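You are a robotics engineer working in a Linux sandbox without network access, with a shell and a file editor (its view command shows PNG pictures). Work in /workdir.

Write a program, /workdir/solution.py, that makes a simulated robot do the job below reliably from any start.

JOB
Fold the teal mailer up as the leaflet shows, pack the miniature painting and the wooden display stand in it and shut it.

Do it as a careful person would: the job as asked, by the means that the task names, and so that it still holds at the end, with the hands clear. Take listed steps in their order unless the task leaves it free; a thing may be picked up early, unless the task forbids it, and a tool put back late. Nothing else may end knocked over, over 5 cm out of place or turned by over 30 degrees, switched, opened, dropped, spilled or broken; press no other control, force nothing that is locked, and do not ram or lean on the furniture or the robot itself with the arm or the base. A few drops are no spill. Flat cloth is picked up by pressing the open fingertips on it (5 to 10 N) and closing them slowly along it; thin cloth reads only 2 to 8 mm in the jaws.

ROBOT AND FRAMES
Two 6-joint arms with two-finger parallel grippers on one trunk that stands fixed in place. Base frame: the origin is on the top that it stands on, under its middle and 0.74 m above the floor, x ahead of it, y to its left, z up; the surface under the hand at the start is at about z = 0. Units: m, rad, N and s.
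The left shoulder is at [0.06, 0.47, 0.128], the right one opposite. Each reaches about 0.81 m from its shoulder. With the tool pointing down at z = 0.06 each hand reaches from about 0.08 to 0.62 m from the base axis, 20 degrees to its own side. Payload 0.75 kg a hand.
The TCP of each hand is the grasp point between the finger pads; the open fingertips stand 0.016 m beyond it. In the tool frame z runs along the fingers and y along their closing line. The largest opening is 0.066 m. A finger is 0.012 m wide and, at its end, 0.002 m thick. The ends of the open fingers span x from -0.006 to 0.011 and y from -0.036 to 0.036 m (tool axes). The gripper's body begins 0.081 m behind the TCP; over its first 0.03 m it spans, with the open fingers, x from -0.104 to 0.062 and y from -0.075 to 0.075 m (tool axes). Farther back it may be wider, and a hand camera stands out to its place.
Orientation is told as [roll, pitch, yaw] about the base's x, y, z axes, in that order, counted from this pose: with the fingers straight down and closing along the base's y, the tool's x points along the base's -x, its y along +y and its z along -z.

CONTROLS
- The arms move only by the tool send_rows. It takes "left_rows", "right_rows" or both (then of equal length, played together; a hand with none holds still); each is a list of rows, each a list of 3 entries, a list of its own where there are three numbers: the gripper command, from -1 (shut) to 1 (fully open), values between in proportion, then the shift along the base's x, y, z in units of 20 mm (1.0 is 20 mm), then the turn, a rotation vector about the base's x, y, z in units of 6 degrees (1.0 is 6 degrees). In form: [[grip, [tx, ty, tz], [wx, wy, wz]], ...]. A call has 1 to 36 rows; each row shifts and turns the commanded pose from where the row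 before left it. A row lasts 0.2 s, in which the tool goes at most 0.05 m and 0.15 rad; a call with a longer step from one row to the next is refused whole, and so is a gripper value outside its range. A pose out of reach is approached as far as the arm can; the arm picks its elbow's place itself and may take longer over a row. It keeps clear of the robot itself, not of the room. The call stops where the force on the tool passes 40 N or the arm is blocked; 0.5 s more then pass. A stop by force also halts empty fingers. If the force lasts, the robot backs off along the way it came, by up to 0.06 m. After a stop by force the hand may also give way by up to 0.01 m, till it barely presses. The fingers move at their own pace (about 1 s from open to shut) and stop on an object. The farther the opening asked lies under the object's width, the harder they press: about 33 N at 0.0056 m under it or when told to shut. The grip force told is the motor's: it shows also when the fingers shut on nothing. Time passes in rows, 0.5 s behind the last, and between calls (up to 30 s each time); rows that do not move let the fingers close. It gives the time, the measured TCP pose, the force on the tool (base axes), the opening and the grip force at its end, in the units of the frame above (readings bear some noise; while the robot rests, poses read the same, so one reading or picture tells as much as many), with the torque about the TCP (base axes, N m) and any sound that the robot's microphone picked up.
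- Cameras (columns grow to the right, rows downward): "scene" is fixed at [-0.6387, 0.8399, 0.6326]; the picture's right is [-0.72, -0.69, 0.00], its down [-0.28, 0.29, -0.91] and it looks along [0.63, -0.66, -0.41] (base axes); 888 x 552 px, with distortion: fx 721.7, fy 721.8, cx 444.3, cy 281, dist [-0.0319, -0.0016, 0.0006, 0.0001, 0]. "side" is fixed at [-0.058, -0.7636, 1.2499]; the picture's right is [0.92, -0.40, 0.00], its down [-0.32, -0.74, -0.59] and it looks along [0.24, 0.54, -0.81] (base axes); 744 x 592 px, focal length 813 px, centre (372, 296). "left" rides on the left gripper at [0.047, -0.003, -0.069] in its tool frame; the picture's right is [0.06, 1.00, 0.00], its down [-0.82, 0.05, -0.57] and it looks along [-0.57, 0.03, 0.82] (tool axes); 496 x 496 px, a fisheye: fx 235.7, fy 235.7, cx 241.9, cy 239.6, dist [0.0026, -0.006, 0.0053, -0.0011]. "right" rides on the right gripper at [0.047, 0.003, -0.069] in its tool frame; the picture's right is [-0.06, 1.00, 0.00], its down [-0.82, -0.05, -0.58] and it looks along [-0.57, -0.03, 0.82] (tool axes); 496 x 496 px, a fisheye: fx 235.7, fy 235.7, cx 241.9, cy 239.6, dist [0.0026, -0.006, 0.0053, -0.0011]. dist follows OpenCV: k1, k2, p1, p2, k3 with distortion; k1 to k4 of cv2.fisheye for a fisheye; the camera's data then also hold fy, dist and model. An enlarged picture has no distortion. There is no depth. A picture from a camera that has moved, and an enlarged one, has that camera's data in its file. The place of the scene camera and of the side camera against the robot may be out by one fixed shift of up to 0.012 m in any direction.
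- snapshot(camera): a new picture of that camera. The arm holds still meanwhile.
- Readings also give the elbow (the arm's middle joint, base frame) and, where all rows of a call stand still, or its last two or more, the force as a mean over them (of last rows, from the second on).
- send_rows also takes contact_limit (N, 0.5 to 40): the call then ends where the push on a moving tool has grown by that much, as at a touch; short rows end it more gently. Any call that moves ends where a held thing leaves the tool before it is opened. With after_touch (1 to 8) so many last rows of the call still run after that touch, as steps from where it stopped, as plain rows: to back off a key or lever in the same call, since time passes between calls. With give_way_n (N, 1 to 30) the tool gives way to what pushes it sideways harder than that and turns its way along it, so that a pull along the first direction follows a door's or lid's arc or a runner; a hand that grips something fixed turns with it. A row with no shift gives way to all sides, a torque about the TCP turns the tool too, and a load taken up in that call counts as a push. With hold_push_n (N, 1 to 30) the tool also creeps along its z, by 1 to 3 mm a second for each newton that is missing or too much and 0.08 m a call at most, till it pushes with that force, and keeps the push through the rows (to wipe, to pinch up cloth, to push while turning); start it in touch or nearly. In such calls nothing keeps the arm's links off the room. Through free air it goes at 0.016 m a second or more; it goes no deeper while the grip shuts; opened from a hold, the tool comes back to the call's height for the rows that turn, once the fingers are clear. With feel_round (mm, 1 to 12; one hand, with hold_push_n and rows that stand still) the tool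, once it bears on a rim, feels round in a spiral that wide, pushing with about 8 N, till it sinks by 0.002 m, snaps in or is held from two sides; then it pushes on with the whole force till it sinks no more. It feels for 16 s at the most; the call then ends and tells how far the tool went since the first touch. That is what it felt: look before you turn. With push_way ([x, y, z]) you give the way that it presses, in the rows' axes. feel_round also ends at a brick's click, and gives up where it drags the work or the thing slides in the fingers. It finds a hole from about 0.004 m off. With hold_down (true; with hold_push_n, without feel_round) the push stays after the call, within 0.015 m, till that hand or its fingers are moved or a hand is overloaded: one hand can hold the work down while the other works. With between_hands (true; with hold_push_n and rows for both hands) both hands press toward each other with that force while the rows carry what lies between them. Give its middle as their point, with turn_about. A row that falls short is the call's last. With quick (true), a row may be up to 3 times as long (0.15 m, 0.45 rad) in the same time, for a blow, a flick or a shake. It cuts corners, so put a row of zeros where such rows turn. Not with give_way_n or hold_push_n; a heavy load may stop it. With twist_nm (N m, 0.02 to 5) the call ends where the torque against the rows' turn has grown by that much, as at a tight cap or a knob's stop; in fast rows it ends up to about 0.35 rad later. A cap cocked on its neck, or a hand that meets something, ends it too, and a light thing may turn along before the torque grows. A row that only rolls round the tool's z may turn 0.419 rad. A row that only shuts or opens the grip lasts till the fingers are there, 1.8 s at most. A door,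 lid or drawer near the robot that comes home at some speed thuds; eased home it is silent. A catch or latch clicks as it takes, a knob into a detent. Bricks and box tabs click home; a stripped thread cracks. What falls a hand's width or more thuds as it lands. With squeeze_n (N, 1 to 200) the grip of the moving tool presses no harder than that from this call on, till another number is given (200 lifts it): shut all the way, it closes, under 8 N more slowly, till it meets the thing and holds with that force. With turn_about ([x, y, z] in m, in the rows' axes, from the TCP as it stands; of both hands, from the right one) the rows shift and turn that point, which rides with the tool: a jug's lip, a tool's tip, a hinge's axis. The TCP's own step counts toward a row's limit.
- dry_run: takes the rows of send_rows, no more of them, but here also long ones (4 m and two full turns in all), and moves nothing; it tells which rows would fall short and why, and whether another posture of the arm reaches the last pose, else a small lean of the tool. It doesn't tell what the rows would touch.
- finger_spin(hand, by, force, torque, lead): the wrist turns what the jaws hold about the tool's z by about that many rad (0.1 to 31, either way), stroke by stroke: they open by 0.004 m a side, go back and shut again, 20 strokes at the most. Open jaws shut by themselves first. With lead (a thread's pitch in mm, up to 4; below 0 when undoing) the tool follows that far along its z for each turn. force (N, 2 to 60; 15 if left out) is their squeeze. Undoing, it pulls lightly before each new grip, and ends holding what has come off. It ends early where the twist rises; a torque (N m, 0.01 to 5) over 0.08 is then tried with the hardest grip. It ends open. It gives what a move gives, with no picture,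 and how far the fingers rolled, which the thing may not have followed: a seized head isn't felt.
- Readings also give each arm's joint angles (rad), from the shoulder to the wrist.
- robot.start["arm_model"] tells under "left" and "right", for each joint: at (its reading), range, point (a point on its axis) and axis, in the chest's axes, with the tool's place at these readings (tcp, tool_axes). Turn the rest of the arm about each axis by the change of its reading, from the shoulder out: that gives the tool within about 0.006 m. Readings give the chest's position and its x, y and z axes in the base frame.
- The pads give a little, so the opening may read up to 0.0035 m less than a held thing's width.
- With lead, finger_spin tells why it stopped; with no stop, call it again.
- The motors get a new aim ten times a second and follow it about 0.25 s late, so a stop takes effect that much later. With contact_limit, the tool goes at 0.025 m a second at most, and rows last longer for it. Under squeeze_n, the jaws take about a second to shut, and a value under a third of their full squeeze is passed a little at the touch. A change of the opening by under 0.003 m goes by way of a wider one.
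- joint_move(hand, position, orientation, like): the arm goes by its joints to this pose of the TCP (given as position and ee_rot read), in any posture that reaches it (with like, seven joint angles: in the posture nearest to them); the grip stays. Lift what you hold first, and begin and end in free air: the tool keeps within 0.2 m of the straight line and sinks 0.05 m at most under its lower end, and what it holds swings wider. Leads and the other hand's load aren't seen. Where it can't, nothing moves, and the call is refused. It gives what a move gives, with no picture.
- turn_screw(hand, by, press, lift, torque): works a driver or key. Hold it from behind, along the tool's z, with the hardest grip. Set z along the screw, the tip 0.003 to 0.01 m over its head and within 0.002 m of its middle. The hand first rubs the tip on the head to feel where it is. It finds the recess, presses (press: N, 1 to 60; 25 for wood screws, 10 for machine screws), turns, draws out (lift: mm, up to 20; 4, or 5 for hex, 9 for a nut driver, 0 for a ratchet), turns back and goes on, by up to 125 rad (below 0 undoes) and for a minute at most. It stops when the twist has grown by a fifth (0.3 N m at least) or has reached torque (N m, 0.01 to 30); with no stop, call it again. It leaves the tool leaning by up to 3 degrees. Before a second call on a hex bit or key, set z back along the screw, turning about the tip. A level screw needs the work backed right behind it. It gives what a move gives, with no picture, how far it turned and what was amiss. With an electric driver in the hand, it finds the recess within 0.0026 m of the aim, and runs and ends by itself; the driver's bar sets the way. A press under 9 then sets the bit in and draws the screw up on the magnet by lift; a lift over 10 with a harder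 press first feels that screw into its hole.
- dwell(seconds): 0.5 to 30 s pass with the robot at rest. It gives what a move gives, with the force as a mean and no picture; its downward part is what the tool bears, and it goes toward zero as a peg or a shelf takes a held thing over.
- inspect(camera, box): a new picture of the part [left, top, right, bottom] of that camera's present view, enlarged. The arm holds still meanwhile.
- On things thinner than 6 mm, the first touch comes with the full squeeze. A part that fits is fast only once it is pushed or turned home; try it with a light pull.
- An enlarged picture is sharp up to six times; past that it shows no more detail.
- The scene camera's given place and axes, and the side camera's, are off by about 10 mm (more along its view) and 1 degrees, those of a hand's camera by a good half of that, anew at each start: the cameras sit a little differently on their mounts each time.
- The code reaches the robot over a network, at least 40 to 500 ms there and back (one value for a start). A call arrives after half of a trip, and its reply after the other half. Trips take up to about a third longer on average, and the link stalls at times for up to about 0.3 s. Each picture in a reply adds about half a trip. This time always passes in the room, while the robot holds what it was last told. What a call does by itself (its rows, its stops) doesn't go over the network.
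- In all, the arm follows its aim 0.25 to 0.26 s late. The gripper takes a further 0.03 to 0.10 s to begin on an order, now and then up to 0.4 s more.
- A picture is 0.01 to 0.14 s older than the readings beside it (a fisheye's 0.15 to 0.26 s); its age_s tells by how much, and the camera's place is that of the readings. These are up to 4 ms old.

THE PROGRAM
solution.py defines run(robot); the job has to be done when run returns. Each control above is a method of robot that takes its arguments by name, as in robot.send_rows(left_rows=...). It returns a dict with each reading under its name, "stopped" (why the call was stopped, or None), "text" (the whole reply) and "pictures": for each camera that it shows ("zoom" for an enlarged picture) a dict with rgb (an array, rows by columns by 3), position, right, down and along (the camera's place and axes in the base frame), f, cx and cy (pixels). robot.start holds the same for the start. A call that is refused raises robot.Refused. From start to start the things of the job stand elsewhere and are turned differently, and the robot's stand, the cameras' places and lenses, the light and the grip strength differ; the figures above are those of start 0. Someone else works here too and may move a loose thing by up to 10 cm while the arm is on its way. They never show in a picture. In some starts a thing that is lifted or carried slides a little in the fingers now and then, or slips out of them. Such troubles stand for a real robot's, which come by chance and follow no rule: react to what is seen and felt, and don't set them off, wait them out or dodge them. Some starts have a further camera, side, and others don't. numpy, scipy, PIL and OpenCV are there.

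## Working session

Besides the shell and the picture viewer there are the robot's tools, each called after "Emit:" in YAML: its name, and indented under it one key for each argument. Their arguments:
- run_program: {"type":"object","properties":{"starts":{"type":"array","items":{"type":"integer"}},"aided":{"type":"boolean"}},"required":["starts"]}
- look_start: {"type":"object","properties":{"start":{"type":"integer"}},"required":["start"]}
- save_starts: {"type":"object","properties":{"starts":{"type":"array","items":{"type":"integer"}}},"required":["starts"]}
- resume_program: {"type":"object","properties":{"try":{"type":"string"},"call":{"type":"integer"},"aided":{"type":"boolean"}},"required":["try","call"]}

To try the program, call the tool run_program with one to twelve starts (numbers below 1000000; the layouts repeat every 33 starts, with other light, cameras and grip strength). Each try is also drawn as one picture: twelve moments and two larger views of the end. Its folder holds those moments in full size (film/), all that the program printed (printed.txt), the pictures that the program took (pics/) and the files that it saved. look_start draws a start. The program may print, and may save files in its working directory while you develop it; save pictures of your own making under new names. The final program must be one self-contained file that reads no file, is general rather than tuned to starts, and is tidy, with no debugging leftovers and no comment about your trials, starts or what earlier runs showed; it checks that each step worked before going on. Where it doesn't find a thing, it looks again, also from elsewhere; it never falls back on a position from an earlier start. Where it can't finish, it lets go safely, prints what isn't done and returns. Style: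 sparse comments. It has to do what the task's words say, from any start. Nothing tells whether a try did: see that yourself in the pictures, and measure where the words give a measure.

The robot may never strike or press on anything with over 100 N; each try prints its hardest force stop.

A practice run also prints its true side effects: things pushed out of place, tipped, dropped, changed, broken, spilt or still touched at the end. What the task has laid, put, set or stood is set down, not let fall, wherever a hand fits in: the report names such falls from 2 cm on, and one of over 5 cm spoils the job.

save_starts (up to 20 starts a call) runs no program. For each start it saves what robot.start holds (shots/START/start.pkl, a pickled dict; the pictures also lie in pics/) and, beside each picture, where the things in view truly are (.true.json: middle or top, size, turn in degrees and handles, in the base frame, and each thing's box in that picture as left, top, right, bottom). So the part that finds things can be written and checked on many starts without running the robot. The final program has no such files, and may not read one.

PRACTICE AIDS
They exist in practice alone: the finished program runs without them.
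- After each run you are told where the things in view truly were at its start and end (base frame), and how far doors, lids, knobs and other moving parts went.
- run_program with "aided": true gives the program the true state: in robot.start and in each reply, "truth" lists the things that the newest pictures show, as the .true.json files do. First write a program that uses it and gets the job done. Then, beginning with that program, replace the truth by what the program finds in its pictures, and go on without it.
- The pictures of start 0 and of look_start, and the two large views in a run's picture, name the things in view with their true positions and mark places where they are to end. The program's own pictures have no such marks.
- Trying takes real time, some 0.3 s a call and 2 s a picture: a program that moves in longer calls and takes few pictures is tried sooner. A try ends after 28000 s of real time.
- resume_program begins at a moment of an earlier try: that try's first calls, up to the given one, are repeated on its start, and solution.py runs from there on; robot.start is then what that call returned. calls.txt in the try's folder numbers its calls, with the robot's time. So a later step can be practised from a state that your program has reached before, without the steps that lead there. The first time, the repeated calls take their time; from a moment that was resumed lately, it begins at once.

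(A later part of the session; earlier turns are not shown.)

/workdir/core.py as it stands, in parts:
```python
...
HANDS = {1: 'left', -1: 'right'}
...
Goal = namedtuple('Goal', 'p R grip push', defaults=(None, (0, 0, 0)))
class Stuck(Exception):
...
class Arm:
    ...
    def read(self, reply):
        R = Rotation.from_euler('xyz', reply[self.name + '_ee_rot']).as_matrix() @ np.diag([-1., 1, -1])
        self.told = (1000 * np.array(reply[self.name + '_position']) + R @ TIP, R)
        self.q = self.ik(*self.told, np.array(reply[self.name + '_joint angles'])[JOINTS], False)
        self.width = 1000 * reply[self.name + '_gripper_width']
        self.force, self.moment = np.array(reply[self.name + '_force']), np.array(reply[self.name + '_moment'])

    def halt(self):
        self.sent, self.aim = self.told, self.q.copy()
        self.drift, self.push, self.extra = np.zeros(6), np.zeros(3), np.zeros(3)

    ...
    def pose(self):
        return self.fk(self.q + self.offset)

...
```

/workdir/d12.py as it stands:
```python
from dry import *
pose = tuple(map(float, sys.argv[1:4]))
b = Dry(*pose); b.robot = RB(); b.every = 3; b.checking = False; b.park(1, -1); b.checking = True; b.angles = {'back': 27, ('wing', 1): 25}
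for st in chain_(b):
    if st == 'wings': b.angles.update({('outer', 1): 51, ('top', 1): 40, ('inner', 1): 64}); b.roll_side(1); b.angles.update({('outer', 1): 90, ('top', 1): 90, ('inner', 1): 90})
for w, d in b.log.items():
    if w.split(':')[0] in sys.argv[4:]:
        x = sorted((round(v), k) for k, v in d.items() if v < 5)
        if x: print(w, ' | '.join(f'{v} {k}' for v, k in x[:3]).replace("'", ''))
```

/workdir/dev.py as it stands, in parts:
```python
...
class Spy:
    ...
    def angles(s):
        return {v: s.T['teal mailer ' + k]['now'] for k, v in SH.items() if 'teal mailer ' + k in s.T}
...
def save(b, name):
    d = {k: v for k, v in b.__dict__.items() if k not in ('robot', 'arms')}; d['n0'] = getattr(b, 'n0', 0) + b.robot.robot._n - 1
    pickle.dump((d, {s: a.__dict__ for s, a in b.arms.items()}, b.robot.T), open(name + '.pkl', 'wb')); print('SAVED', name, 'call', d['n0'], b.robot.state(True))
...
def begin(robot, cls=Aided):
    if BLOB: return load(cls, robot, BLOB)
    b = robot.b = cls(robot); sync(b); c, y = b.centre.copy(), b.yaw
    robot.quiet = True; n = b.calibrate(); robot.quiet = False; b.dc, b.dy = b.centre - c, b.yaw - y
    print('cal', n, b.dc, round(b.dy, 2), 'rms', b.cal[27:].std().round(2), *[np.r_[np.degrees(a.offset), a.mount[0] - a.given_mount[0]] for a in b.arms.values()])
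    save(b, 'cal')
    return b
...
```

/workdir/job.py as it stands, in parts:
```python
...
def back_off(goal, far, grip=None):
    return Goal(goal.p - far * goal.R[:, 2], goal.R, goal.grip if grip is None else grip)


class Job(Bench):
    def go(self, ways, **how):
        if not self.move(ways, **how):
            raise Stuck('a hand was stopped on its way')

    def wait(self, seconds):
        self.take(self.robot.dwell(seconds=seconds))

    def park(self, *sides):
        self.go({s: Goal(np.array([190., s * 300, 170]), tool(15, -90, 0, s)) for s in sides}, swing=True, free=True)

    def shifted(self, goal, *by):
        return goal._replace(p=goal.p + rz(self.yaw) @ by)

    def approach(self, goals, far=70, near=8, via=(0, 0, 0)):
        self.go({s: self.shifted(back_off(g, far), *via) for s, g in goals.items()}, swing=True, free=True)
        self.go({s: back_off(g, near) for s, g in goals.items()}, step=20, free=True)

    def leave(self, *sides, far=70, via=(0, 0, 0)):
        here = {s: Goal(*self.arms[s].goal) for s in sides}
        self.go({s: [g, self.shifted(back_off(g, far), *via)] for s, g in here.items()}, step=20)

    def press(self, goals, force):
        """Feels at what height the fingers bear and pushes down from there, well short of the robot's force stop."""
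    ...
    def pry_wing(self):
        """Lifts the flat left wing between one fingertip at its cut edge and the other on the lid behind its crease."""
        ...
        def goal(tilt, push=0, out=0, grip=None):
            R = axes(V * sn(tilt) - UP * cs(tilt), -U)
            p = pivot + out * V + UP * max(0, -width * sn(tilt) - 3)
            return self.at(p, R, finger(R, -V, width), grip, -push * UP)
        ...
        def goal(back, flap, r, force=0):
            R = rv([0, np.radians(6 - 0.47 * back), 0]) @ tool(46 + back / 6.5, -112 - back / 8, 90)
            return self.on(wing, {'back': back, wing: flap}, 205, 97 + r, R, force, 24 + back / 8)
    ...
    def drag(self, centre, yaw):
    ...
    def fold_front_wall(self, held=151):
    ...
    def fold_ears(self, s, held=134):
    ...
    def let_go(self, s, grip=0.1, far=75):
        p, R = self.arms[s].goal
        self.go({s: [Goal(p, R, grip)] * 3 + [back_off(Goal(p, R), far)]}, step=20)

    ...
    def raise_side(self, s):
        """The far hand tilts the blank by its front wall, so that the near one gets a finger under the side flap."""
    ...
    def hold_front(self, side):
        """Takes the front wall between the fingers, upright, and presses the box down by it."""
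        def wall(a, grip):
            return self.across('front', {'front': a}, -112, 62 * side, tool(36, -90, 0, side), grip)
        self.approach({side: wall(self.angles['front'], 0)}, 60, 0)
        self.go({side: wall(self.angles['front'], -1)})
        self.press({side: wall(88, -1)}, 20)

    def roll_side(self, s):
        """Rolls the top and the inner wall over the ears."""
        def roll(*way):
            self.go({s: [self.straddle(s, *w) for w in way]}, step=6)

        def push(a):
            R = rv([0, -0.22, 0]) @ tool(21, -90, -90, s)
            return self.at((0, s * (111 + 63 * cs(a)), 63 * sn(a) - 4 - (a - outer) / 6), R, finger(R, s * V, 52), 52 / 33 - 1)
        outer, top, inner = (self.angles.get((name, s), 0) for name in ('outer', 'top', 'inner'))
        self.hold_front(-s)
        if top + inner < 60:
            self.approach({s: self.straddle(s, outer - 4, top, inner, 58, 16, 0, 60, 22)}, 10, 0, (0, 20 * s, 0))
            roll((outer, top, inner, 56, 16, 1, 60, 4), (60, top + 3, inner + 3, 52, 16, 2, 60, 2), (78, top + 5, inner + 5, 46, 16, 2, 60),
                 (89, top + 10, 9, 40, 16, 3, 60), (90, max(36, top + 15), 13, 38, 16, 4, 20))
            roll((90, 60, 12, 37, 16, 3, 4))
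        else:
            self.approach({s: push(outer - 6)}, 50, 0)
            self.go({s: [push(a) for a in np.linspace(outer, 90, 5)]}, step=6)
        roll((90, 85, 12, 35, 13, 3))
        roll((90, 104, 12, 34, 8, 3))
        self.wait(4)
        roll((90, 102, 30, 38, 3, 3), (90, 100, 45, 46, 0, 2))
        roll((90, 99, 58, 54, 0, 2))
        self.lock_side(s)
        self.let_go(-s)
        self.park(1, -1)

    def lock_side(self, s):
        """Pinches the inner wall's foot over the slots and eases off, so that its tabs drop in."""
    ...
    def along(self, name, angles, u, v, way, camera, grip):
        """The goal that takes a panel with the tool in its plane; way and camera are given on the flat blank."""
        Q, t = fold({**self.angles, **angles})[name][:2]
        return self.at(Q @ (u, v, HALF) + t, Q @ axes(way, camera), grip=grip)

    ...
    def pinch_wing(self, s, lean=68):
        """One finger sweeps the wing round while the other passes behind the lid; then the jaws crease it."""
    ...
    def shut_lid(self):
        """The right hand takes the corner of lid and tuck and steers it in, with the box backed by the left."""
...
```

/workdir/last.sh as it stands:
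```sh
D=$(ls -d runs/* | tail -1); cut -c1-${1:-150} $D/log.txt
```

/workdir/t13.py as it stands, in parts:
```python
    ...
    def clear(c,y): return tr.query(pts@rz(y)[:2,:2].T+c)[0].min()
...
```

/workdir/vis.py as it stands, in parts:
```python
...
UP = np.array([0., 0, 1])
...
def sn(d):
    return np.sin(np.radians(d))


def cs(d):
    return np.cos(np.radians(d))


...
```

Emit:
run_program:
  starts: [23,56]
  aided: true

```text
start 23: the program ran to its end; ended at 464 s after 210 calls; force stops 3, the hardest at 40 N; side effects: none; picture: runs/073_start23/film.png
truly, at the start (base frame, m): teal mailer middle [0.217, 0.042, 0.002], turned -84.0 degrees; miniature painting middle [0.35, 0.441, 0.008], turned 47.0 degrees; teal mailer inside top [0.221, 0.042, 0.003], turned -84.0 degrees; wooden display stand middle [0.066, -0.298, 0.008], turned -8.0 degrees; teal mailer right back ear middle [0.326, -0.083, 0.002], turned to 0.0 degrees (shut 90.0, open 0.0); teal mailer right lid wing middle [0.423, -0.059, 0.002], turned to 0.0 degrees (shut 90.0, open 0.0); teal mailer right outer wall middle [0.23, -0.098, 0.002], turned to 0.0 degrees (shut 90.0, open 0.0); teal mailer right wall top middle [0.233, -0.132, 0.002], turned to 0.0 degrees (shut 90.0, open 0.0); teal mailer back wall middle [0.314, 0.051, 0.002], turned to -0.0 degrees (shut 90.0, open 0.0); teal mailer right inner wall middle [0.237, -0.166, 0.002], turned to 0.0 degrees (shut 90.0, open 0.0); orange colour block middle [0.338, -0.24, 0.008], turned -7.0 degrees; teal mailer lid middle [0.41, 0.06, 0.002], turned to -0.0 degrees (shut 90.0, open 0.0); teal mailer right front ear middle [0.133, -0.102, 0.002], turned to -0.0 degrees (shut 90.0, open 0.0);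 teal mailer left back ear middle [0.3, 0.185, 0.002], turned to 0.0 degrees (shut 90.0, open 0.0); teal mailer tuck flap middle [0.503, 0.069, 0.002], turned to -0.0 degrees (shut 90.0, open 0.0); teal mailer left outer wall middle [0.203, 0.181, 0.002], turned to 0.0 degrees (shut 90.0, open 0.0)
truly, at the end (base frame, m): teal mailer middle [0.234, -0.014, 0.002], turned -93.0 degrees; miniature painting middle [0.35, 0.441, 0.008], turned 47.0 degrees; teal mailer inside top [0.238, -0.014, 0.003], turned -93.0 degrees; wooden display stand middle [0.066, -0.298, 0.008], turned -8.0 degrees; teal mailer left inner wall middle [0.242, 0.131, 0.088], turned to 40.5 degrees (shut 90.0, open 0.0); teal mailer right inner wall middle [0.222, -0.223, 0.002], turned to -0.0 degrees (shut 90.0, open 0.0); teal mailer left wall top middle [0.243, 0.135, 0.054], turned to 8.5 degrees (shut 90.0, open 0.0); teal mailer right wall top middle [0.224, -0.188, 0.002], turned to -0.0 degrees (shut 90.0, open 0.0); teal mailer right lid wing middle [0.341, -0.141, 0.122], turned to 1.1 degrees (shut 90.0, open 0.0); teal mailer right front ear middle [0.189, -0.122, 0.033], turned to 79.8 degrees (shut 90.0, open 0.0); teal mailer right outer wall middle [0.226, -0.154, 0.002], turned to 0.1 degrees (shut 90.0, open 0.0); teal mailer right back ear middle [0.28, -0.128, 0.041], turned to 77.7 degrees (shut 90.0, open 0.0); orange colour block middle [0.338, -0.24, 0.008], turned -7.0 degrees; teal mailer left outer wall middle [0.242, 0.114, 0.026], turned to 51.9 degrees (shut 90.0, open 0.0); teal mailer left front ear middle [0.202, 0.096, 0.033], turned to 85.0 degrees (shut 90.0, open 0.0); teal mailer left lid wing middle [0.346, 0.099, 0.125], turned to 23.4 degrees (shut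 90.0, open 0.0)
truly, parts that move: teal mailer right back ear turns from 90 (shut) to 0 (open) degrees: 0 at the start, -0.1 to 139.9 on the way, 77.7 at the end; teal mailer right lid wing turns from 90 (shut) to 0 (open) degrees: 0 at the start, 0 to 2.6 on the way, 1.1 at the end; teal mailer right outer wall turns from 90 (shut) to 0 (open) degrees: 0 at the start, 0 to 1.7 on the way, 0.1 at the end; teal mailer right wall top turns from 90 (shut) to 0 (open) degrees: 0 at the start, 0 to 0 on the way, -0 at the end; teal mailer back wall turns from 90 (shut) to 0 (open) degrees: -0 at the start, -0.1 to 129.5 on the way, 66.1 at the end; teal mailer right inner wall turns from 90 (shut) to 0 (open) degrees: 0 at the start, 0 to 0 on the way, -0 at the end; teal mailer lid turns from 90 (shut) to 0 (open) degrees: -0 at the start, -0.7 to 17.1 on the way, 4.7 at the end; teal mailer right front ear turns from 90 (shut) to 0 (open) degrees: -0 at the start, -69.6 to 136.8 on the way, 79.8 at the end

start 56: the program ran to its end; ended at 465 s after 209 calls; force stops 3, the hardest at 40 N; side effects: none; picture: runs/073_start56/film.png
truly, at the start (base frame, m): teal mailer middle [0.217, 0.042, 0.002], turned -84.0 degrees; miniature painting middle [0.35, 0.441, 0.008], turned 47.0 degrees; teal mailer inside top [0.221, 0.042, 0.003], turned -84.0 degrees; wooden display stand middle [0.066, -0.298, 0.008], turned -8.0 degrees; teal mailer right back ear middle [0.326, -0.083, 0.002], turned to 0.0 degrees (shut 90.0, open 0.0); teal mailer back wall middle [0.314, 0.051, 0.002], turned to -0.0 degrees (shut 90.0, open 0.0); teal mailer right outer wall middle [0.23, -0.098, 0.002], turned to 0.0 degrees (shut 90.0, open 0.0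); teal mailer right wall top middle [0.233, -0.132, 0.002], turned to 0.0 degrees (shut 90.0, open 0.0); teal mailer right lid wing middle [0.423, -0.059, 0.002], turned to 0.0 degrees (shut 90.0, open 0.0); teal mailer right inner wall middle [0.237, -0.166, 0.002], turned to 0.0 degrees (shut 90.0, open 0.0); teal mailer lid middle [0.41, 0.06, 0.002], turned to -0.0 degrees (shut 90.0, open 0.0); teal mailer right front ear middle [0.133, -0.102, 0.002], turned to -0.0 degrees (shut 90.0, open 0.0); teal mailer front wall middle [0.119, 0.032, 0.002], turned to 0.0 degrees (shut 90.0, open 0.0); teal mailer left back ear middle [0.3, 0.185, 0.002], turned to 0.0 degrees (shut 90.0, open 0.0); orange colour block middle [0.338, -0.24, 0.008], turned -7.0 degrees; teal mailer left wall top middle [0.2, 0.216, 0.002], turned to 0.0 degrees (shut 90.0, open 0.0)
truly, at the end (base frame, m): teal mailer middle [0.235, -0.022, 0.002], turned -90.0 degrees; miniature painting middle [0.35, 0.441, 0.008], turned 47.0 degrees; teal mailer inside top [0.239, -0.022, 0.003], turned -90.0 degrees; wooden display stand middle [0.066, -0.298, 0.008], turned -8.0 degrees; teal mailer right inner wall middle [0.234, -0.232, 0.002], turned to -0.0 degrees (shut 90.0, open 0.0); teal mailer left inner wall middle [0.236, 0.123, 0.087], turned to 40.3 degrees (shut 90.0, open 0.0); teal mailer right wall top middle [0.234, -0.197, 0.002], turned to -0.0 degrees (shut 90.0, open 0.0); teal mailer left wall top middle [0.236, 0.127, 0.054], turned to 9.2 degrees (shut 90.0, open 0.0); teal mailer right front ear middle [0.196, -0.133, 0.033], turned to 77.6 degrees (shut 90.0, open 0.0); teal mailer right outer wall middle [0.234, -0.162, 0.002], turned to 0.1 degrees (shut 90.0, open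 0.0); teal mailer right back ear middle [0.287, -0.134, 0.041], turned to 77.3 degrees (shut 90.0, open 0.0); orange colour block middle [0.338, -0.24, 0.008], turned -7.0 degrees; teal mailer left outer wall middle [0.236, 0.106, 0.026], turned to 51.0 degrees (shut 90.0, open 0.0); teal mailer left lid wing middle [0.343, 0.096, 0.125], turned to 23.4 degrees (shut 90.0, open 0.0); teal mailer left front ear middle [0.198, 0.085, 0.033], turned to 85.4 degrees (shut 90.0, open 0.0); teal mailer left back ear middle [0.288, 0.089, 0.041], turned to 77.7 degrees (shut 90.0, open 0.0)
truly, parts that move: teal mailer right back ear turns from 90 (shut) to 0 (open) degrees: 0 at the start, -0.1 to 142.2 on the way, 77.3 at the end; teal mailer back wall turns from 90 (shut) to 0 (open) degrees: -0 at the start, -0.1 to 130.1 on the way, 65.5 at the end; teal mailer right outer wall turns from 90 (shut) to 0 (open) degrees: 0 at the start, 0 to 1.6 on the way, 0.1 at the end; teal mailer right wall top turns from 90 (shut) to 0 (open) degrees: 0 at the start, -0.1 to 0 on the way, -0 at the end; teal mailer right lid wing turns from 90 (shut) to 0 (open) degrees: 0 at the start, 0 to 2.7 on the way, 1.1 at the end; teal mailer right inner wall turns from 90 (shut) to 0 (open) degrees: 0 at the start, 0 to 0 on the way, -0 at the end; teal mailer lid turns from 90 (shut) to 0 (open) degrees: -0 at the start, -0.8 to 16.6 on the way, 4.2 at the end; teal mailer right front ear turns from 90 (shut) to 0 (open) degrees: -0 at the start, -69.5 to 139.4 on the way, 77.6 at the end
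```

```bash
cd /workdir && cut -c1-150 runs/073_start23/log.txt | head -72; grep SAVED runs/073_start56/log.txt | cut -c1-150 | head -10
```

```text
cal 10 [1.  0.5 0. ] -0.14 rms 0.77 [ -0.7  -0.6   0.6   1.4  -0.3  -0.3   5.5   0.9 -10.9] [-0.  -0.6  0.5  1.5 -1.9 -2.1 -8.4  1.4  6.2]
SAVED cal call 20 M=217,42,2,6,t0
SAVED pry call 38 lw=21 M=218,38,2,5,t0
SAVED lid call 51 B=28 lw=27 M=218,38,2,4,t0
SAVED drag call 61 B=26 lw=27 M=238,9,2,-1,t0
62 R[109 -58 71] e[-3 -1 -2] F[-3 -4 0] w0.0 Lid=-1 
63 R[115 -44 16] e[3 2 4] F[1 1 5] w0.0 B=25 Lid=7 ro=1 rw=1 M=238,13,16,-1,t13 
64 R[114 -45 5] e[2 0 1] F[1 0 12] w0.0 Lid=17 ro=2 rw=3 M=240,15,30,-2,t25 
65 R[114 -44 5] e[2 1 0] F[0 0 8] w0.0  
66 L[-132 102 94] e[-1 2 -1] F[-1 0 2] w65.6 B=19 lfe=-2 M=237,15,24,-2,t20 
67 L[-87 66 72] e[1 0 1] F[-1 3 2] w65.6 Lid=16 
68 L[-88 64 71] e[0 -2 -1] F[1 3 3] w1.7 F=4 B=24 Lid=17 M=239,15,29,-2,t24 
69 R[111 -59 69] e[-1 -1 -4] F[0 0 -4] w0.0 B=30 Lid=7 lo=1 ro=1 rw=2 M=238,14,29,-2,t24 
70 L[-90 63 34] e[-2 -3 2] F[-2 0 5] w2.2 F=47 B=28 Lid=5 rw=1 M=234,12,5,-2,t3 
71 dwell F=48
72 L[-96 63 27] e[-1 -3 1] F[0 0 2] w43.0 F=23 lo=0 M=237,13,2,-2,t0 
73 L[-125 92 54] e[0 -3 0] F[0 -4 -3] w43.0  
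74 L[-55 287 170] e[0 -2 0] F[1 -1 -3] w43.0 R[-43 -312 167] e[-1 -1 -3] F[2 2 1] w0.0  
SAVED rfront call 75 F=23 B=28 Lid=5 lfe=-2 lw=27 ro=1 rw=1 M=237,13,2,-2,t0
76 R[-64 -86 57] e[-2 0 -2] F[0 -3 1] w0.0  
77 R[-59 -61 11] e[1 -1 0] F[0 -4 1] w0.0  
78 R[-54 -58 3] e[0 0 -2] F[-1 -2 10] w0.0  
79 R[-53 -58 3] e[1 0 0] F[-1 -3 28] w0.0  
80 L[194 202 134] e[0 2 -1] F[-5 2 0] w27.2  
81 L[175 149 88] e[-2 -2 0] F[1 1 2] w27.2  
82 L[-29 112 122] e[-1 0 -1] F[4 -2 -1] w39.0 B=112 Lid=11 lw=43 
83 L[-60 112 93] e[0 0 -1] F[4 -2 0] w40.1 B=129 ro=0 
84 dwell B=130 Lid=10 lw=42
85 L[92 158 146] e[2 -1 0] F[4 -2 -1] w32.9 B=70 Lid=6 lw=23 
86 L[102 209 193] e[3 -1 0] F[0 0 -2] w32.9  
87 R[-62 -85 56] e[0 1 0] F[1 5 -2] w0.0 Lid=5 
88 L[-56 284 171] e[3 -1 1] F[2 -2 2] w32.9 R[-35 -315 171] e[1 0 1] F[2 2 1] w0.0  
SAVED back call 89 F=23 B=70 Lid=5 lfe=-2 lw=23 rw=1 M=237,13,2,-2,t0
SAVED front call 105 F=92 B=70 Lid=5 lfe=-34 lw=23 rfe=-34 rw=1 M=237,13,2,-2,t0
SAVED ears1 call 129 F=83 B=64 Lid=5 lfe=77 lbe=78 lw=23 rfe=-34 rw=1 M=237,14,2,-2,t0
SAVED ears-1 call 154 F=82 B=63 Lid=5 lfe=77 lbe=78 lw=23 rfe=80 rbe=78 rw=1 M=238,13,2,-2,t0
SAVED raised1 call 166 F=88 B=63 Lid=5 lfe=84 lbe=78 lo=44 lt=1 li=1 lw=23 rfe=80 rbe=78 rw=1 M=237,12,2,-3,t0
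167 R[-72 -99 94] e[-2 -1 -2] F[-1 -3 0] w32.8  
168 R[-68 -62 46] e[0 0 -1] F[-1 -4 1] w32.8  
169 R[-69 -60 48] e[-1 2 1] F[-1 -3 2] w2.5 F=87 lfe=83 M=236,12,2,-3,t0 
170 R[-68 -60 48] e[0 2 1] F[-1 -4 15] w2.5 lfe=84 
171 R[-68 -60 48] e[0 2 0] F[1 4 10] w2.5  
172 L[-2 246 79] e[0 1 2] F[0 0 1] w0.0 lo=43 
173 L[-1 223 66] e[-1 0 -1] F[-1 2 0] w0.0  
174 L[2 107 87] e[1 2 -1] F[-2 7 3] w54.3 lfe=90 lbe=94 lo=90 lt=23 li=27 M=236,11,2,-4,t0 
175 L[5 95 77] e[4 2 2] F[-2 14 9] w51.5 lfe=104 lbe=92 lo=91 lt=7 li=68 M=237,9,2,-4,t0 
176 L[8 90 74] e[7 1 16] F[-8 18 24] w43.1 B=64 lfe=90 lbe=90 lo=90 lt=3 li=78 M=239,7,2,-5,t0 
177 L[9 87 77] e[8 -3 29] F[-2 5 7] w41.1 F=88 lbe=91 lt=5 li=76 M=240,6,2,-6,t0 stopped in row 2 (left hand): the force on the tool passed its limit 
STUCK locked1 a hand was stopped on its way
178 L[-6 95 135] e[0 -4 1] F[0 -1 -3] w60.3 R[-68 -93 103] e[0 5 6] F[1 3 -1] w19.7 lfe=86 lbe=79 lo=50 lt=9 li=40 M=238,-7,2,-4,t0 
179 L[-63 282 173] e[0 -2 3] F[2 -3 1] w60.3 R[-32 -312 176] e[-1 3 6] F[1 1 0] w19.7  
SAVED locked1 call 180 F=88 B=64 Lid=5 lfe=86 lbe=79 lo=50 lt=9 li=40 lw=23 rfe=80 rbe=78 rw=1 M=238,-7,2,-4,t0
181 R[-70 -97 96] e[0 0 0] F[1 -1 1] w33.3  
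182 R[-67 -63 47] e[1 -1 0] F[-1 -4 2] w33.3  
183 R[-68 -61 48] e[0 1 1] F[0 -2 1] w2.4 F=87 lfe=84 lo=49 M=237,-7,2,-4,t0 
184 R[-68 -61 48] e[0 1 1] F[0 -6 16] w2.4 M=237,-6,2,-4,t0 
185 R[-68 -61 48] e[0 1 0] F[2 3 13] w2.4  
186 L[-2 218 117] e[-1 0 0] F[-2 2 0] w37.1 lbe=78 
187 L[1 194 107] e[0 0 0] F[-3 2 0] w37.1  
188 L[0 104 88] e[-1 -1 -1] F[0 5 1] w55.2 lfe=88 lbe=84 lo=79 lt=14 li=61 M=237,-7,2,-4,t0 
189 L[1 88 80] e[-1 -5 5] F[-3 4 10] w48.1 lfe=89 lbe=89 lo=87 lt=16 li=62 
190 L[5 84 79] e[3 -5 20] F[-6 11 26] w44.9 F=86 B=65 lfe=121 lbe=98 lo=92 lt=17 li=58 
191 L[9 85 77] e[8 -5 29] F[-7 15 35] w41.4 lfe=131 lbe=99 lt=16 li=62 
192 dwell B=66 lfe=132 lbe=101 lt=22 li=57
193 L[14 85 77] e[14 -6 50] F[1 -1 5] w41.1 F=87 lfe=112 lbe=99 lo=91 lt=18 li=64 M=237,-7,2,-5,t0 stopped in row 3 (left hand): the force on the tool
STUCK locked1 a hand was stopped on its way
194 L[-4 91 139] e[-3 -4 5] F[1 0 -2] w56.5 R[-68 -93 102] e[2 4 6] F[1 4 -1] w19.5 lfe=85 lbe=78 lo=52 lt=9 li=40 M=235,-10,2,-4,t0 
195 L[-73 299 176] e[-2 -3 6] F[3 -3 1] w56.5 R[-27 -292 176] e[0 4 6] F[0 1 -2] w19.5  
SAVED locked1 call 196 F=87 B=66 Lid=5 lfe=85 lbe=78 lo=52 lt=9 li=40 lw=23 rfe=80 rbe=78 rw=1 M=235,-10,2,-4,t0
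197 R[-73 -99 95] e[-1 -1 0] F[0 0 2] w32.9  
198 R[-69 -62 46] e[0 0 -1] F[-1 -4 1] w32.9  
199 R[-68 -61 47] e[1 1 0] F[-1 -4 1] w2.5 F=86 lfe=84 lo=51 
SAVED cal call 20 M=217,42,2,6,t0
SAVED pry call 37 lw=22 M=217,39,2,5,t0
SAVED lid call 50 B=30 lw=27 M=217,39,2,5,t0
SAVED drag call 60 B=27 lw=27 M=239,9,2,-1,t0
SAVED rfront call 74 F=22 B=29 Lid=4 lfe=-2 lw=27 rw=1 M=237,16,2,-2,t0
SAVED back call 88 F=22 B=71 Lid=5 lfe=-1 lw=23 rw=1 M=237,17,2,-2,t0
SAVED front call 105 F=91 B=71 Lid=5 lfe=-34 lw=23 rfe=-34 rw=1 M=239,18,2,-2,t0
SAVED ears1 call 130 F=83 B=64 Lid=5 lfe=78 lbe=78 lt=1 lw=23 rfe=-34 rw=1 M=240,18,2,-2,t0
SAVED ears-1 call 155 F=81 B=63 Lid=5 lfe=78 lbe=78 lt=1 lw=23 rfe=78 rbe=78 rw=1 M=240,17,2,-2,t0
SAVED raised1 call 167 F=87 B=64 Lid=5 lfe=84 lbe=78 lo=45 lt=1 li=1 lw=23 rfe=78 rbe=78 rw=1 M=239,18,2,-3,t0
```

```bash
cd /workdir && sed -n '/def straddle/,/def lock_side/p' job_old1.py; grep -h "SAVED locked\|SAVED raised" runs/06[5-9]*/log.txt runs/07[01]*/log.txt | cut -c1-170
```

```text
    def straddle(self, s, outer, top, inner, r, lean, force=0, gap=0, off=0):
        """One fingertip on the inner wall's outer face, r from its crease, and the other outside the outer wall."""
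        Q, t = fold({('outer', s): outer, ('top', s): top, ('inner', s): inner})['inner', s][:2]
        p, R = Q @ (0, s * (178 + r), -off - 1) + t, rv([0, -0.22, 0]) @ tool(lean, -90, -90, s)
        width = np.clip((110 + gap + 58 * cs(outer) - s * p[1]) / cs(lean), 0, 62)
        return self.at(p, R, finger(R, -s * V, width + 4 * (top + inner < 85)), width / 33 - 1, force * Q[:, 2])

    def hold_wall(self, s, force=12):
        wall = self.at((-15, s * 105, 38), rv([0, -0.22, 0]) @ tool(0, -90, -90, s), grip=0.1)
        self.approach({s: wall}, 60, 0)
        self.go({s: wall._replace(grip=-1)})
        self.go({s: wall._replace(grip=-1, push=-force * UP)})

    def roll_side(self, s):
        """Rolls the top and the inner wall over the ears; the far hand keeps the back wall upright or the blank still."""
        ear = ('backear', -s)

        def pin(a, grip=-1, push=0, lean=22):
            return self.across(ear, {'back': a}, 94, -s * 147, tool(lean, 0, 180), grip, push)

        def tip_back(a):
            self.go({-s: self.shifted(pin(a, lean=a - 70), 0, 0, sunk)}, step=6)

        def roll(*way):
            self.go({s: [self.straddle(s, *w) for w in way]}, step=6)
        pinned = self.angles.get(('outer', -s), 0) < 80
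        if pinned:
            back = self.angles['back']
            self.approach({-s: pin(back, 0.1)}, 75, 0)
            self.go({-s: pin(back)})
            self.go({-s: [pin(a, push=4) for a in np.linspace(back, 90, 4)[1:]] + [pin(90, push=14)]}, step=4)
            sunk = (self.arms[-s].pose[0] - pin(92).p)[2]
            tip_back(76)
        else:
            self.hold_wall(-s)
        outer = self.angles['outer', s]
        self.approach({s: self.straddle(s, outer - 4, 0, 0, 58, 16, 0, 60, 22)}, 10, 0, (0, 20 * s, 0))
        roll((outer, 0, 0, 56, 16, 1, 60, 4), (60, 3, 3, 52, 16, 2, 60, 2), (78, 5, 5, 46, 16, 2, 60), (89, 10, 9, 38, 16, 3, 60),
             (90, 36, 13, 36, 16, 4, 20))
        if pinned:
            tip_back(87)
        roll((90, 60, 12, 36, 16, 3, 4), (90, 85, 12, 35, 13, 3), (90, 104, 12, 34, 8, 3))
        self.wait(4)
        roll((90, 102, 30, 38, 3, 3), (90, 100, 45, 46, 0, 2), (90, 99, 58, 54, 0, 2))
        self.lock_side(s)
        self.let_go(-s)
        self.park(1, -1)

    def lock_side(self, s):
SAVED raised call 226 F=88 B=84 lfe=90 lbe=90 lo=90 lt=81 li=98 lw=20 rfe=79 rbe=72 ro=6 rt=24 ri=-1 M=265,20,2,-8,t0
SAVED raised1 call 180 F=88 B=61 lfe=84 lbe=78 lo=45 lt=1 li=1 lw=28 rfe=80 rbe=80 ro=1 M=259,31,2,2,t0
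SAVED locked1 call 200 F=87 B=86 lfe=90 lbe=90 lo=90 lt=82 li=97 lw=25 rfe=80 rbe=79 M=255,30,2,2,t0
SAVED raised-1 call 212 F=87 B=86 Lid=-1 lfe=90 lbe=90 lo=90 lt=82 li=97 lw=25 rfe=83 rbe=89 ro=44 rt=1 ri=1 M=255,30,2,2,t0
SAVED locked-1 call 229 F=87 B=86 Lid=-1 lfe=90 lbe=90 lo=90 lt=83 li=96 lw=25 rfe=90 rbe=90 ro=90 rt=81 ri=98 M=255,30,2,2,t0
SAVED raised1 call 183 F=87 B=62 lfe=84 lbe=78 lo=44 lt=1 li=1 lw=25 rfe=80 rbe=78 ro=1 M=267,25,2,1,t0
SAVED locked1 call 202 F=86 B=84 lfe=84 lbe=78 lo=51 lt=40 li=64 lw=25 rfe=80 rbe=78 M=257,23,2,3,t0
SAVED locked1 call 217 F=86 B=68 lfe=84 lbe=78 lo=51 lt=40 li=62 lw=25 rfe=79 rbe=78 M=257,21,2,5,t0
SAVED locked1 call 232 F=86 B=77 Lid=-1 lfe=85 lbe=78 lo=52 lt=40 li=65 lw=19 rfe=79 rbe=77 M=262,24,2,2,t0
```

```bash
cd /workdir && ls runs/073_start23/pics | tail -8; ls runs/073_start23/film; cat mont.py
```

```text
199_scene.json
199_scene.png
214_scene.json
214_scene.png
231_scene.json
231_scene.png
246_scene.json
246_scene.png
00_0s.png
01_25s.png
02_67s.png
03_86s.png
04_107s.png
05_136s.png
06_193s.png
07_235s.png
08_289s.png
09_345s.png
10_438s.png
11_464s.png
import cv2,numpy as np,sys
def mont(files,out,cols=3,w=620):
    import os
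    if os.path.exists(out): os.remove(out)
    ims=[]
    for f in files:
        im=cv2.imread(f) if isinstance(f,str) else f
        h=int(im.shape[0]*w/im.shape[1])
        im=cv2.resize(im,(w,h),interpolation=cv2.INTER_AREA)
        if isinstance(f,str): cv2.putText(im,f.split('/')[-1][:-4],(4,16),0,0.55,(0,0,255),2)
        ims.append(im)
    H=max(i.shape[0] for i in ims)
    ims=[np.pad(i,((0,H-i.shape[0]),(0,0),(0,0))) for i in ims]
    while len(ims)%cols: ims.append(np.zeros_like(ims[0]))
    cv2.imwrite(out,np.vstack([np.hstack(ims[i:i+cols]) for i in range(0,len(ims),cols)]))
if __name__=='__main__':
    mont(sys.argv[4:],sys.argv[1],int(sys.argv[2]),int(sys.argv[3]))
```

```bash
cd /workdir && python3 - <<'EOF'
s = open('job.py').read()
s = s.replace('''    def roll_side(self, s):
''', '''    def hold_lid(self, side):
        """Takes the lid by its side and presses the box down by it; gives the goal that stands the back wall upright."""
        def lid(a, grip=-1):
            bend = self.angles.get('lid', 0) + (a - back) / 4
            return self.along('lid', {'back': a, 'lid': bend}, 165, 82 * side, (-cs(72), -side * sn(72), 0), -U, grip)
        back = self.angles['back']
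        self.approach({side: lid(back, 0.2)}, 85, 0)
        self.go({side: lid(back)})
        self.go({side: lid(max(back, 76))}, step=6)
        self.press({side: lid(max(back, 76))}, 12)
        return self.shifted(lid(89), 0, 0, (self.arms[side].goal[0] - lid(max(back, 76)).p)[2])._replace(push=-16 * UP)

    def roll_side(self, s):
''')
s = s.replace('''        self.hold_front(-s)
        if top + inner < 60:''', '''        upright = self.hold_front(-s) if self.angles.get(('outer', -s), 0) > 80 else self.hold_lid(-s)
        if top + inner < 60:''')
s = s.replace('''                 (89, top + 10, 9, 40, 16, 3, 60), (90, max(36, top + 15), 13, 38, 16, 4, 20))
            roll((90, 60, 12, 37, 16, 3, 4))
        else:
            self.approach({s: push(outer - 6)}, 50, 0)
            self.go({s: [push(a) for a in np.linspace(outer, 90, 5)]}, step=6)
''', '''                 (89, top + 10, 9, 40, 16, 3, 60))
        else:
            self.approach({s: push(outer - 6)}, 50, 0)
            self.go({s: [push(a) for a in np.linspace(outer, 90, 5)]}, step=6)
        if upright:
            self.go({-s: upright}, step=5)
        if top + inner < 60:
            roll((90, max(36, top + 15), 13, 38, 16, 4, 20))
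            roll((90, 60, 12, 37, 16, 3, 4))
''')
s = s.replace('''        self.lock_side(s)
        self.let_go(-s)''', '''        self.lock_side(s)
        self.let_go(-s, far=85)''')
open('job.py', 'w').write(s)
EOF
cat > t30.py <<'EOF'
def main(robot):
    b = begin(robot); robot.quiet = True
    def look(n): robot.snapshot(camera='scene'); b.look(); save(b, n)
    def step(name, act, done, loud=False):
        if FROM and FROM[0] != name: return
        if FROM: FROM.clear(); look('resumed')
        for k in range(TRIES):
            robot.quiet = not (name in LOUD or k == 1)
            try: act()
            except Stuck as e:
                print('STUCK', name, e)
                for a in b.arms.values(): a.halt()
                b.go({s: [Goal(*a.goal, min(1, a.grip + 0.6))] * 3 + [back_off(Goal(*a.goal), 60)] for s, a in b.arms.items() if a.pose[0][2] < 150 or abs(a.pose[0][1]) < 250}); b.park(1, -1)
            robot.quiet = True; look(name)
            if done(b.angles): return
        raise Stuck(name)
    def pack(s, n, w):
        t = robot.T[n]; b.pack(s, np.array(t['centre'][:2]) * 1000, t['yaw'], w, 35 * s); print(robot.T[n]['centre'], robot.T[n]['yaw'])
    def shut():
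        b.shut_lid(); b.wait(3); robot.snapshot(camera='scene'); b.leave(-1); b.wait(3); robot.snapshot(camera='scene')
        b.leave(1); b.park(1, -1); b.wait(5)
    step('park', lambda: b.park(1, -1), lambda A: True)
    step('pry', lambda: (b.pry_wing(), b.park(1)), lambda A: A['wing', 1] > 14)
    step('lid', b.lift_lid, lambda A: A['back'] > 18)
    step('drag', lambda: b.drag(np.array([242, 5, 0.]), -5), lambda A: True)
    step('rfront', b.raise_front_wall, lambda A: A['front'] > 15)
    step('back', b.fold_back_wall, lambda A: A['back'] > 60)
    step('front', lambda: b.fold_front_wall(), lambda A: A['front'] > 78)
    for s in (1, -1): step('ears%d' % s, lambda: b.fold_ears(s), lambda A: min(A['frontear', s], A['backear', s]) > 73)
    for s in (1, -1):
        step('raised%d' % s, lambda: b.raise_side(s), lambda A: A['outer', s] > 30)
        step('locked%d' % s, lambda: b.roll_side(s), lambda A: A['top', s] > 70 and A['top', s] + A['inner', s] > 174)
    for s, n, w in ((1, 'miniature painting', 55), (-1, 'wooden display stand', 40)):
        step('pack%d' % s, lambda: pack(s, n, w), lambda A: True)
    step('wings', b.bend_wings, lambda A: min(A['wing', s] for s in HANDS) > 40)
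    step('tuck', b.bend_tuck, lambda A: A['tuck'] > 40)
    for s in (-1, 1): step('pinch%d' % s, lambda: b.pinch_wing(s), lambda A: A['wing', s] > 85)
    step('shut', shut, lambda A: True)
EOF
cat > mk.py <<'EOF'
import sys,re,base64,os
# mk.py script.py [blob.pkl callno] [from=step] [loud=a,b] [tries=n]
opt=dict(a.split('=') for a in sys.argv if '=' in a); args=[a for a in sys.argv if '=' not in a]
parts=[f for f in ('vis.py','tips.py','core.py','job.py') if os.path.exists(f)]+['dev.py',args[1]]
src=''.join(re.sub(r'(?m)^from (vis|tips|core|job) import \*\n','',open(f).read())+'\n' for f in parts)
blob=base64.b64encode(open(args[2],'rb').read()).decode() if len(args)>2 else ''
open('solution.py','w').write(src+f'BLOB={blob!r}\nN0={args[3] if blob else 0}\nFROM={[opt["from"]] if "from" in opt else []}\nLOUD={opt.get("loud","").split(",")}\nTRIES={opt.get("tries",2)}\n')
compile(src,'s','exec')
EOF
python3 d12.py 240 5 -5 hold_lid roll_side roll lock_side; python3 mk.py t30.py runs/073_start23/raised1.pkl 166 from=locked1 loud=locked1,shut
```

```text
roll_side:245 -7 R fin-1 (wing, -1) | -3 L tip-1 front
roll_side:249 -2 R tip+1 front
```

Emit:
resume_program:
  try: "073_start23"
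  call: 166
  aided: true

```text
start 23: the program ran to its end; ended at 713 s after 156 calls; force stops 0; side effects: none; picture: runs/074_start23/film.png
truly, at the start (base frame, m): teal mailer middle [0.217, 0.042, 0.002], turned -84.0 degrees; miniature painting middle [0.35, 0.441, 0.008], turned 47.0 degrees; teal mailer inside top [0.221, 0.042, 0.003], turned -84.0 degrees; wooden display stand middle [0.066, -0.298, 0.008], turned -8.0 degrees; teal mailer right back ear middle [0.326, -0.083, 0.002], turned to 0.0 degrees (shut 90.0, open 0.0); teal mailer right lid wing middle [0.423, -0.059, 0.002], turned to 0.0 degrees (shut 90.0, open 0.0); teal mailer right outer wall middle [0.23, -0.098, 0.002], turned to 0.0 degrees (shut 90.0, open 0.0); teal mailer right wall top middle [0.233, -0.132, 0.002], turned to 0.0 degrees (shut 90.0, open 0.0); teal mailer back wall middle [0.314, 0.051, 0.002], turned to -0.0 degrees (shut 90.0, open 0.0); teal mailer right inner wall middle [0.237, -0.166, 0.002], turned to 0.0 degrees (shut 90.0, open 0.0); orange colour block middle [0.338, -0.24, 0.008], turned -7.0 degrees; teal mailer lid middle [0.41, 0.06, 0.002], turned to -0.0 degrees (shut 90.0, open 0.0); teal mailer right front ear middle [0.133, -0.102, 0.002], turned to -0.0 degrees (shut 90.0, open 0.0); teal mailer left back ear middle [0.3, 0.185, 0.002], turned to 0.0 degrees (shut 90.0, open 0.0); teal mailer tuck flap middle [0.503, 0.069, 0.002], turned to -0.0 degrees (shut 90.0, open 0.0); teal mailer left outer wall middle [0.203, 0.181, 0.002], turned to 0.0 degrees (shut 90.0, open 0.0)
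truly, at the end (base frame, m): teal mailer middle [0.24, 0.019, 0.002], turned -95.0 degrees; miniature painting middle [0.243, 0.052, 0.011], turned 173.0 degrees; teal mailer inside top [0.244, 0.018, 0.003], turned -95.0 degrees; wooden display stand middle [0.24, -0.016, 0.011], turned -7.0 degrees; teal mailer left wall top middle [0.25, 0.123, 0.065], turned to 82.0 degrees (shut 90.0, open 0.0); teal mailer left front ear middle [0.212, 0.127, 0.033], turned to 89.6 degrees (shut 90.0, open 0.0); teal mailer left lid wing middle [0.248, 0.116, 0.054], turned to 88.8 degrees (shut 90.0, open 0.0); teal mailer left outer wall middle [0.25, 0.127, 0.033], turned to 89.6 degrees (shut 90.0, open 0.0); teal mailer left inner wall middle [0.25, 0.12, 0.034], turned to 97.3 degrees (shut 90.0, open 0.0); orange colour block middle [0.338, -0.24, 0.008], turned -7.0 degrees; teal mailer right wall top middle [0.23, -0.086, 0.065], turned to 80.9 degrees (shut 90.0, open 0.0); teal mailer left back ear middle [0.287, 0.12, 0.032], turned to 89.6 degrees (shut 90.0, open 0.0); teal mailer right lid wing middle [0.229, -0.078, 0.054], turned to 88.7 degrees (shut 90.0, open 0.0); teal mailer right outer wall middle [0.23, -0.089, 0.033], turned to 89.6 degrees (shut 90.0, open 0.0); teal mailer right front ear middle [0.192, -0.082, 0.033], turned to 89.6 degrees (shut 90.0, open 0.0); teal mailer right inner wall middle [0.231, -0.082, 0.035], turned to 98.4 degrees (shut 90.0, open 0.0)
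truly, parts that move: teal mailer right back ear turns from 90 (shut) to 0 (open) degrees: 0 at the start, -0.1 to 140.6 on the way, 89.6 at the end; teal mailer right lid wing turns from 90 (shut) to 0 (open) degrees: 0 at the start, 0 to 153.1 on the way, 88.7 at the end; teal mailer right outer wall turns from 90 (shut) to 0 (open) degrees: 0 at the start, 0 to 90.4 on the way, 89.6 at the end; teal mailer right wall top turns from 90 (shut) to 0 (open) degrees: 0 at the start, -0.2 to 99 on the way, 80.9 at the end; teal mailer back wall turns from 90 (shut) to 0 (open) degrees: -0 at the start, -0.1 to 131 on the way, 88.7 at the end; teal mailer right inner wall turns from 90 (shut) to 0 (open) degrees: 0 at the start, -0.2 to 110.1 on the way, 98.4 at the end; teal mailer lid turns from 90 (shut) to 0 (open) degrees: -0 at the start, -0.7 to 80.2 on the way, 80.2 at the end; teal mailer right front ear turns from 90 (shut) to 0 (open) degrees: -0 at the start, -69.6 to 140.1 on the way, 89.6 at the end
```

```bash
cd /workdir && sh last.sh 160 | head -90
```

```text
SAVED resumed call 167 F=88 B=63 Lid=5 lfe=85 lbe=79 lo=45 lt=1 li=1 lw=21 rfe=83 rbe=78 rw=1 M=237,13,2,-3,t0
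2 R[117 -164 112] e[-2 -2 -3] F[-3 -2 1] w38.8 B=64 Lid=4 
3 R[106 -81 90] e[-2 1 0] F[-3 -2 2] w38.8  
4 R[109 -81 90] e[0 1 0] F[-3 -2 1] w1.9  
5 R[87 -82 98] e[2 0 0] F[4 3 -4] w1.9 B=78 Lid=5 M=240,13,2,-3,t0 
6 R[86 -82 97] e[1 0 -1] F[4 3 6] w1.9 B=79 M=240,13,2,-4,t0 
7 R[86 -83 97] e[1 -1 0] F[1 2 10] w1.9  
8 L[-2 246 78] e[0 2 0] F[2 0 1] w0.0 B=78 
9 L[0 222 69] e[0 0 1] F[-2 3 0] w0.0  
10 L[1 128 101] e[-1 -1 0] F[-2 5 1] w63.8 B=77 Lid=6 lfe=90 lbe=91 lo=90 lt=10 li=8 M=240,12,2,-4,t0 
11 R[68 -86 98] e[7 -4 -1] F[6 4 9] w2.2 B=87 Lid=10 lbe=90 li=9 lw=19 M=240,11,2,-4,t0 
12 L[2 105 87] e[0 0 -2] F[-1 5 1] w54.5 Lid=12 lt=37 li=12 M=240,11,2,-5,t0 
13 L[2 94 73] e[0 1 -2] F[-1 4 3] w47.7 F=87 lt=62 M=240,11,2,-4,t0 
14 L[2 89 56] e[0 1 -2] F[-1 2 3] w45.1 B=88 lo=89 lt=92 li=10 
15 L[2 91 46] e[1 1 -1] F[-2 4 4] w40.6 lt=98 li=23 
17 L[0 91 26] e[0 0 -1] F[-2 1 3] w36.8 li=48 
18 L[0 94 14] e[0 0 -1] F[0 -2 3] w32.4 B=89 li=60 
19 L[0 104 15] e[0 -1 1] F[2 -5 -3] w8.4 lo=90 lt=75 li=105 rfe=82 M=239,11,2,-4,t0 
20 L[0 104 12] e[0 -1 -1] F[2 -7 14] w9.1 Lid=11 lt=81 li=99  heard: click, click
21 L[0 104 13] e[0 0 -1] F[-2 4 0] w13.1 lt=82 li=98 M=239,12,2,-4,t0 
22 L[-17 105 90] e[0 1 -2] F[1 -1 -2] w29.3 M=238,11,2,-4,t0 
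23 R[60 -163 125] e[3 0 1] F[2 2 -1] w36.7 Lid=4 M=235,12,2,-5,t0 
24 L[-63 283 169] e[1 0 -1] F[1 -2 1] w29.3 R[-28 -315 171] e[2 1 1] F[0 0 -3] w36.7  
SAVED locked1 call 191 F=87 B=89 Lid=4 lfe=90 lbe=90 lo=90 lt=82 li=98 lw=19 rfe=82 rbe=78 rw=1 M=235,12,2,-5,t0
SAVED raised-1 call 203 F=86 B=86 Lid=4 lfe=90 lbe=90 lo=90 lt=82 li=98 lw=19 rfe=83 rbe=89 ro=45 rt=1 ri=1 rw=1 M=236,12,2,-5,t0
54 R[ 1 -103 12] e[1 2 -1] F[2 6 13] w9.1 F=87 rfe=90 rbe=90 ro=90 rt=80 ri=100 M=236,15,2,-5,t0  heard: click, click
SAVED locked-1 call 225 F=87 B=86 Lid=4 lfe=90 lbe=90 lo=90 lt=82 li=98 lw=19 rfe=90 rbe=90 ro=90 rt=81 ri=99 rw=1 M=235,15,2,-6,t0
[0.239, 0.048, 0.011] 173.0
SAVED pack1 call 238 F=87 B=86 Lid=4 lfe=90 lbe=90 lo=90 lt=82 li=98 lw=19 rfe=90 rbe=90 ro=90 rt=81 ri=99 rw=1 M=236,16,2,-6,t0
75 R[-136 -331 7] e[0 0 3] F[-1 0 3] w66.1   right hand out of reach, approached as far as the arm can: row 4 (row 4: the arm would meet the robot's body; short
[0.235, -0.018, 0.011] -7.0
SAVED pack-1 call 251 F=87 B=86 Lid=4 lfe=90 lbe=90 lo=90 lt=82 li=98 lw=19 rfe=90 rbe=90 ro=90 rt=81 ri=99 rw=1 M=236,16,2,-6,t0
SAVED wings call 261 F=87 B=86 Lid=4 lfe=90 lbe=90 lo=90 lt=82 li=98 lw=53 rfe=90 rbe=90 ro=90 rt=81 ri=99 rw=53 M=235,16,2,-6,t0
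SAVED tuck call 276 F=87 B=86 Lid=5 T=55 lfe=90 lbe=90 lo=90 lt=82 li=98 lw=53 rfe=90 rbe=90 ro=90 rt=81 ri=99 rw=53 M=235,17,2,-6,t0
SAVED pinch-1 call 289 F=87 B=86 Lid=4 T=55 lfe=90 lbe=90 lo=90 lt=82 li=98 lw=53 rfe=90 rbe=90 ro=90 rt=81 ri=98 rw=88 M=236,19,2,-5,t0
SAVED pinch1 call 302 F=87 B=86 Lid=2 T=55 lfe=90 lbe=90 lo=90 lt=82 li=98 lw=89 rfe=90 rbe=90 ro=90 rt=81 ri=98 rw=88 M=234,17,2,-5,t0
137 L[122 102 66] e[-1 4 -1] F[-4 2 1] w0.0 Lid=3 
138 L[76 56 41] e[0 -2 -1] F[4 -3 -2] w0.0  
139 R[88 -10 264] e[-1 1 1] F[-6 -7 -4] w45.0  
140 R[74 9 219] e[1 -1 -1] F[5 7 2] w45.0  
141 R[50 9 195] e[1 -1 2] F[2 4 2] w52.9 Lid=9 T=72 
142 R[16 8 157] e[9 -2 4] F[2 4 4] w55.9 B=88 Lid=20 T=108 li=97 M=234,17,1,-5,t0 
143 R[-18 9 114] e[8 -1 5] F[-2 0 6] w52.4 B=89 Lid=50 T=114 M=236,18,2,-6,t0 
144 R[-25 10 97] e[7 0 6] F[-2 1 5] w52.8 Lid=61 T=113 M=237,18,2,-6,t0 
145 R[-27 10 86] e[7 0 5] F[-2 0 5] w53.9 Lid=69 T=107 M=240,18,2,-6,t0 
146 R[-32 11 87] e[6 1 10] F[-1 -1 1] w52.1 Lid=72 T=97 M=240,20,2,-6,t0 stopped in row 2 (right hand): the held thing left the tool; the commanded 
147 R[-34 12 82] e[7 2 9] F[0 -2 2] w49.0 Lid=79 T=95 rw=89 M=241,20,2,-5,t0 
150 R[-45 -18 142] e[4 2 6] F[2 5 -1] w48.9 Lid=80 M=240,19,2,-5,t0 
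153 L[121 107 73] e[2 1 1] F[-5 2 1] w0.0  
154 L[-68 278 167] e[2 1 -3] F[2 0 2] w0.0 R[-11 -319 176] e[5 1 6] F[2 3 0] w48.9  
SAVED shut call 322 F=87 B=89 Lid=80 T=95 lfe=90 lbe=90 lo=90 lt=82 li=97 lw=89 rfe=90 rbe=90 ro=90 rt=81 ri=98 rw=89 M=240,19,2,-5,t0
```

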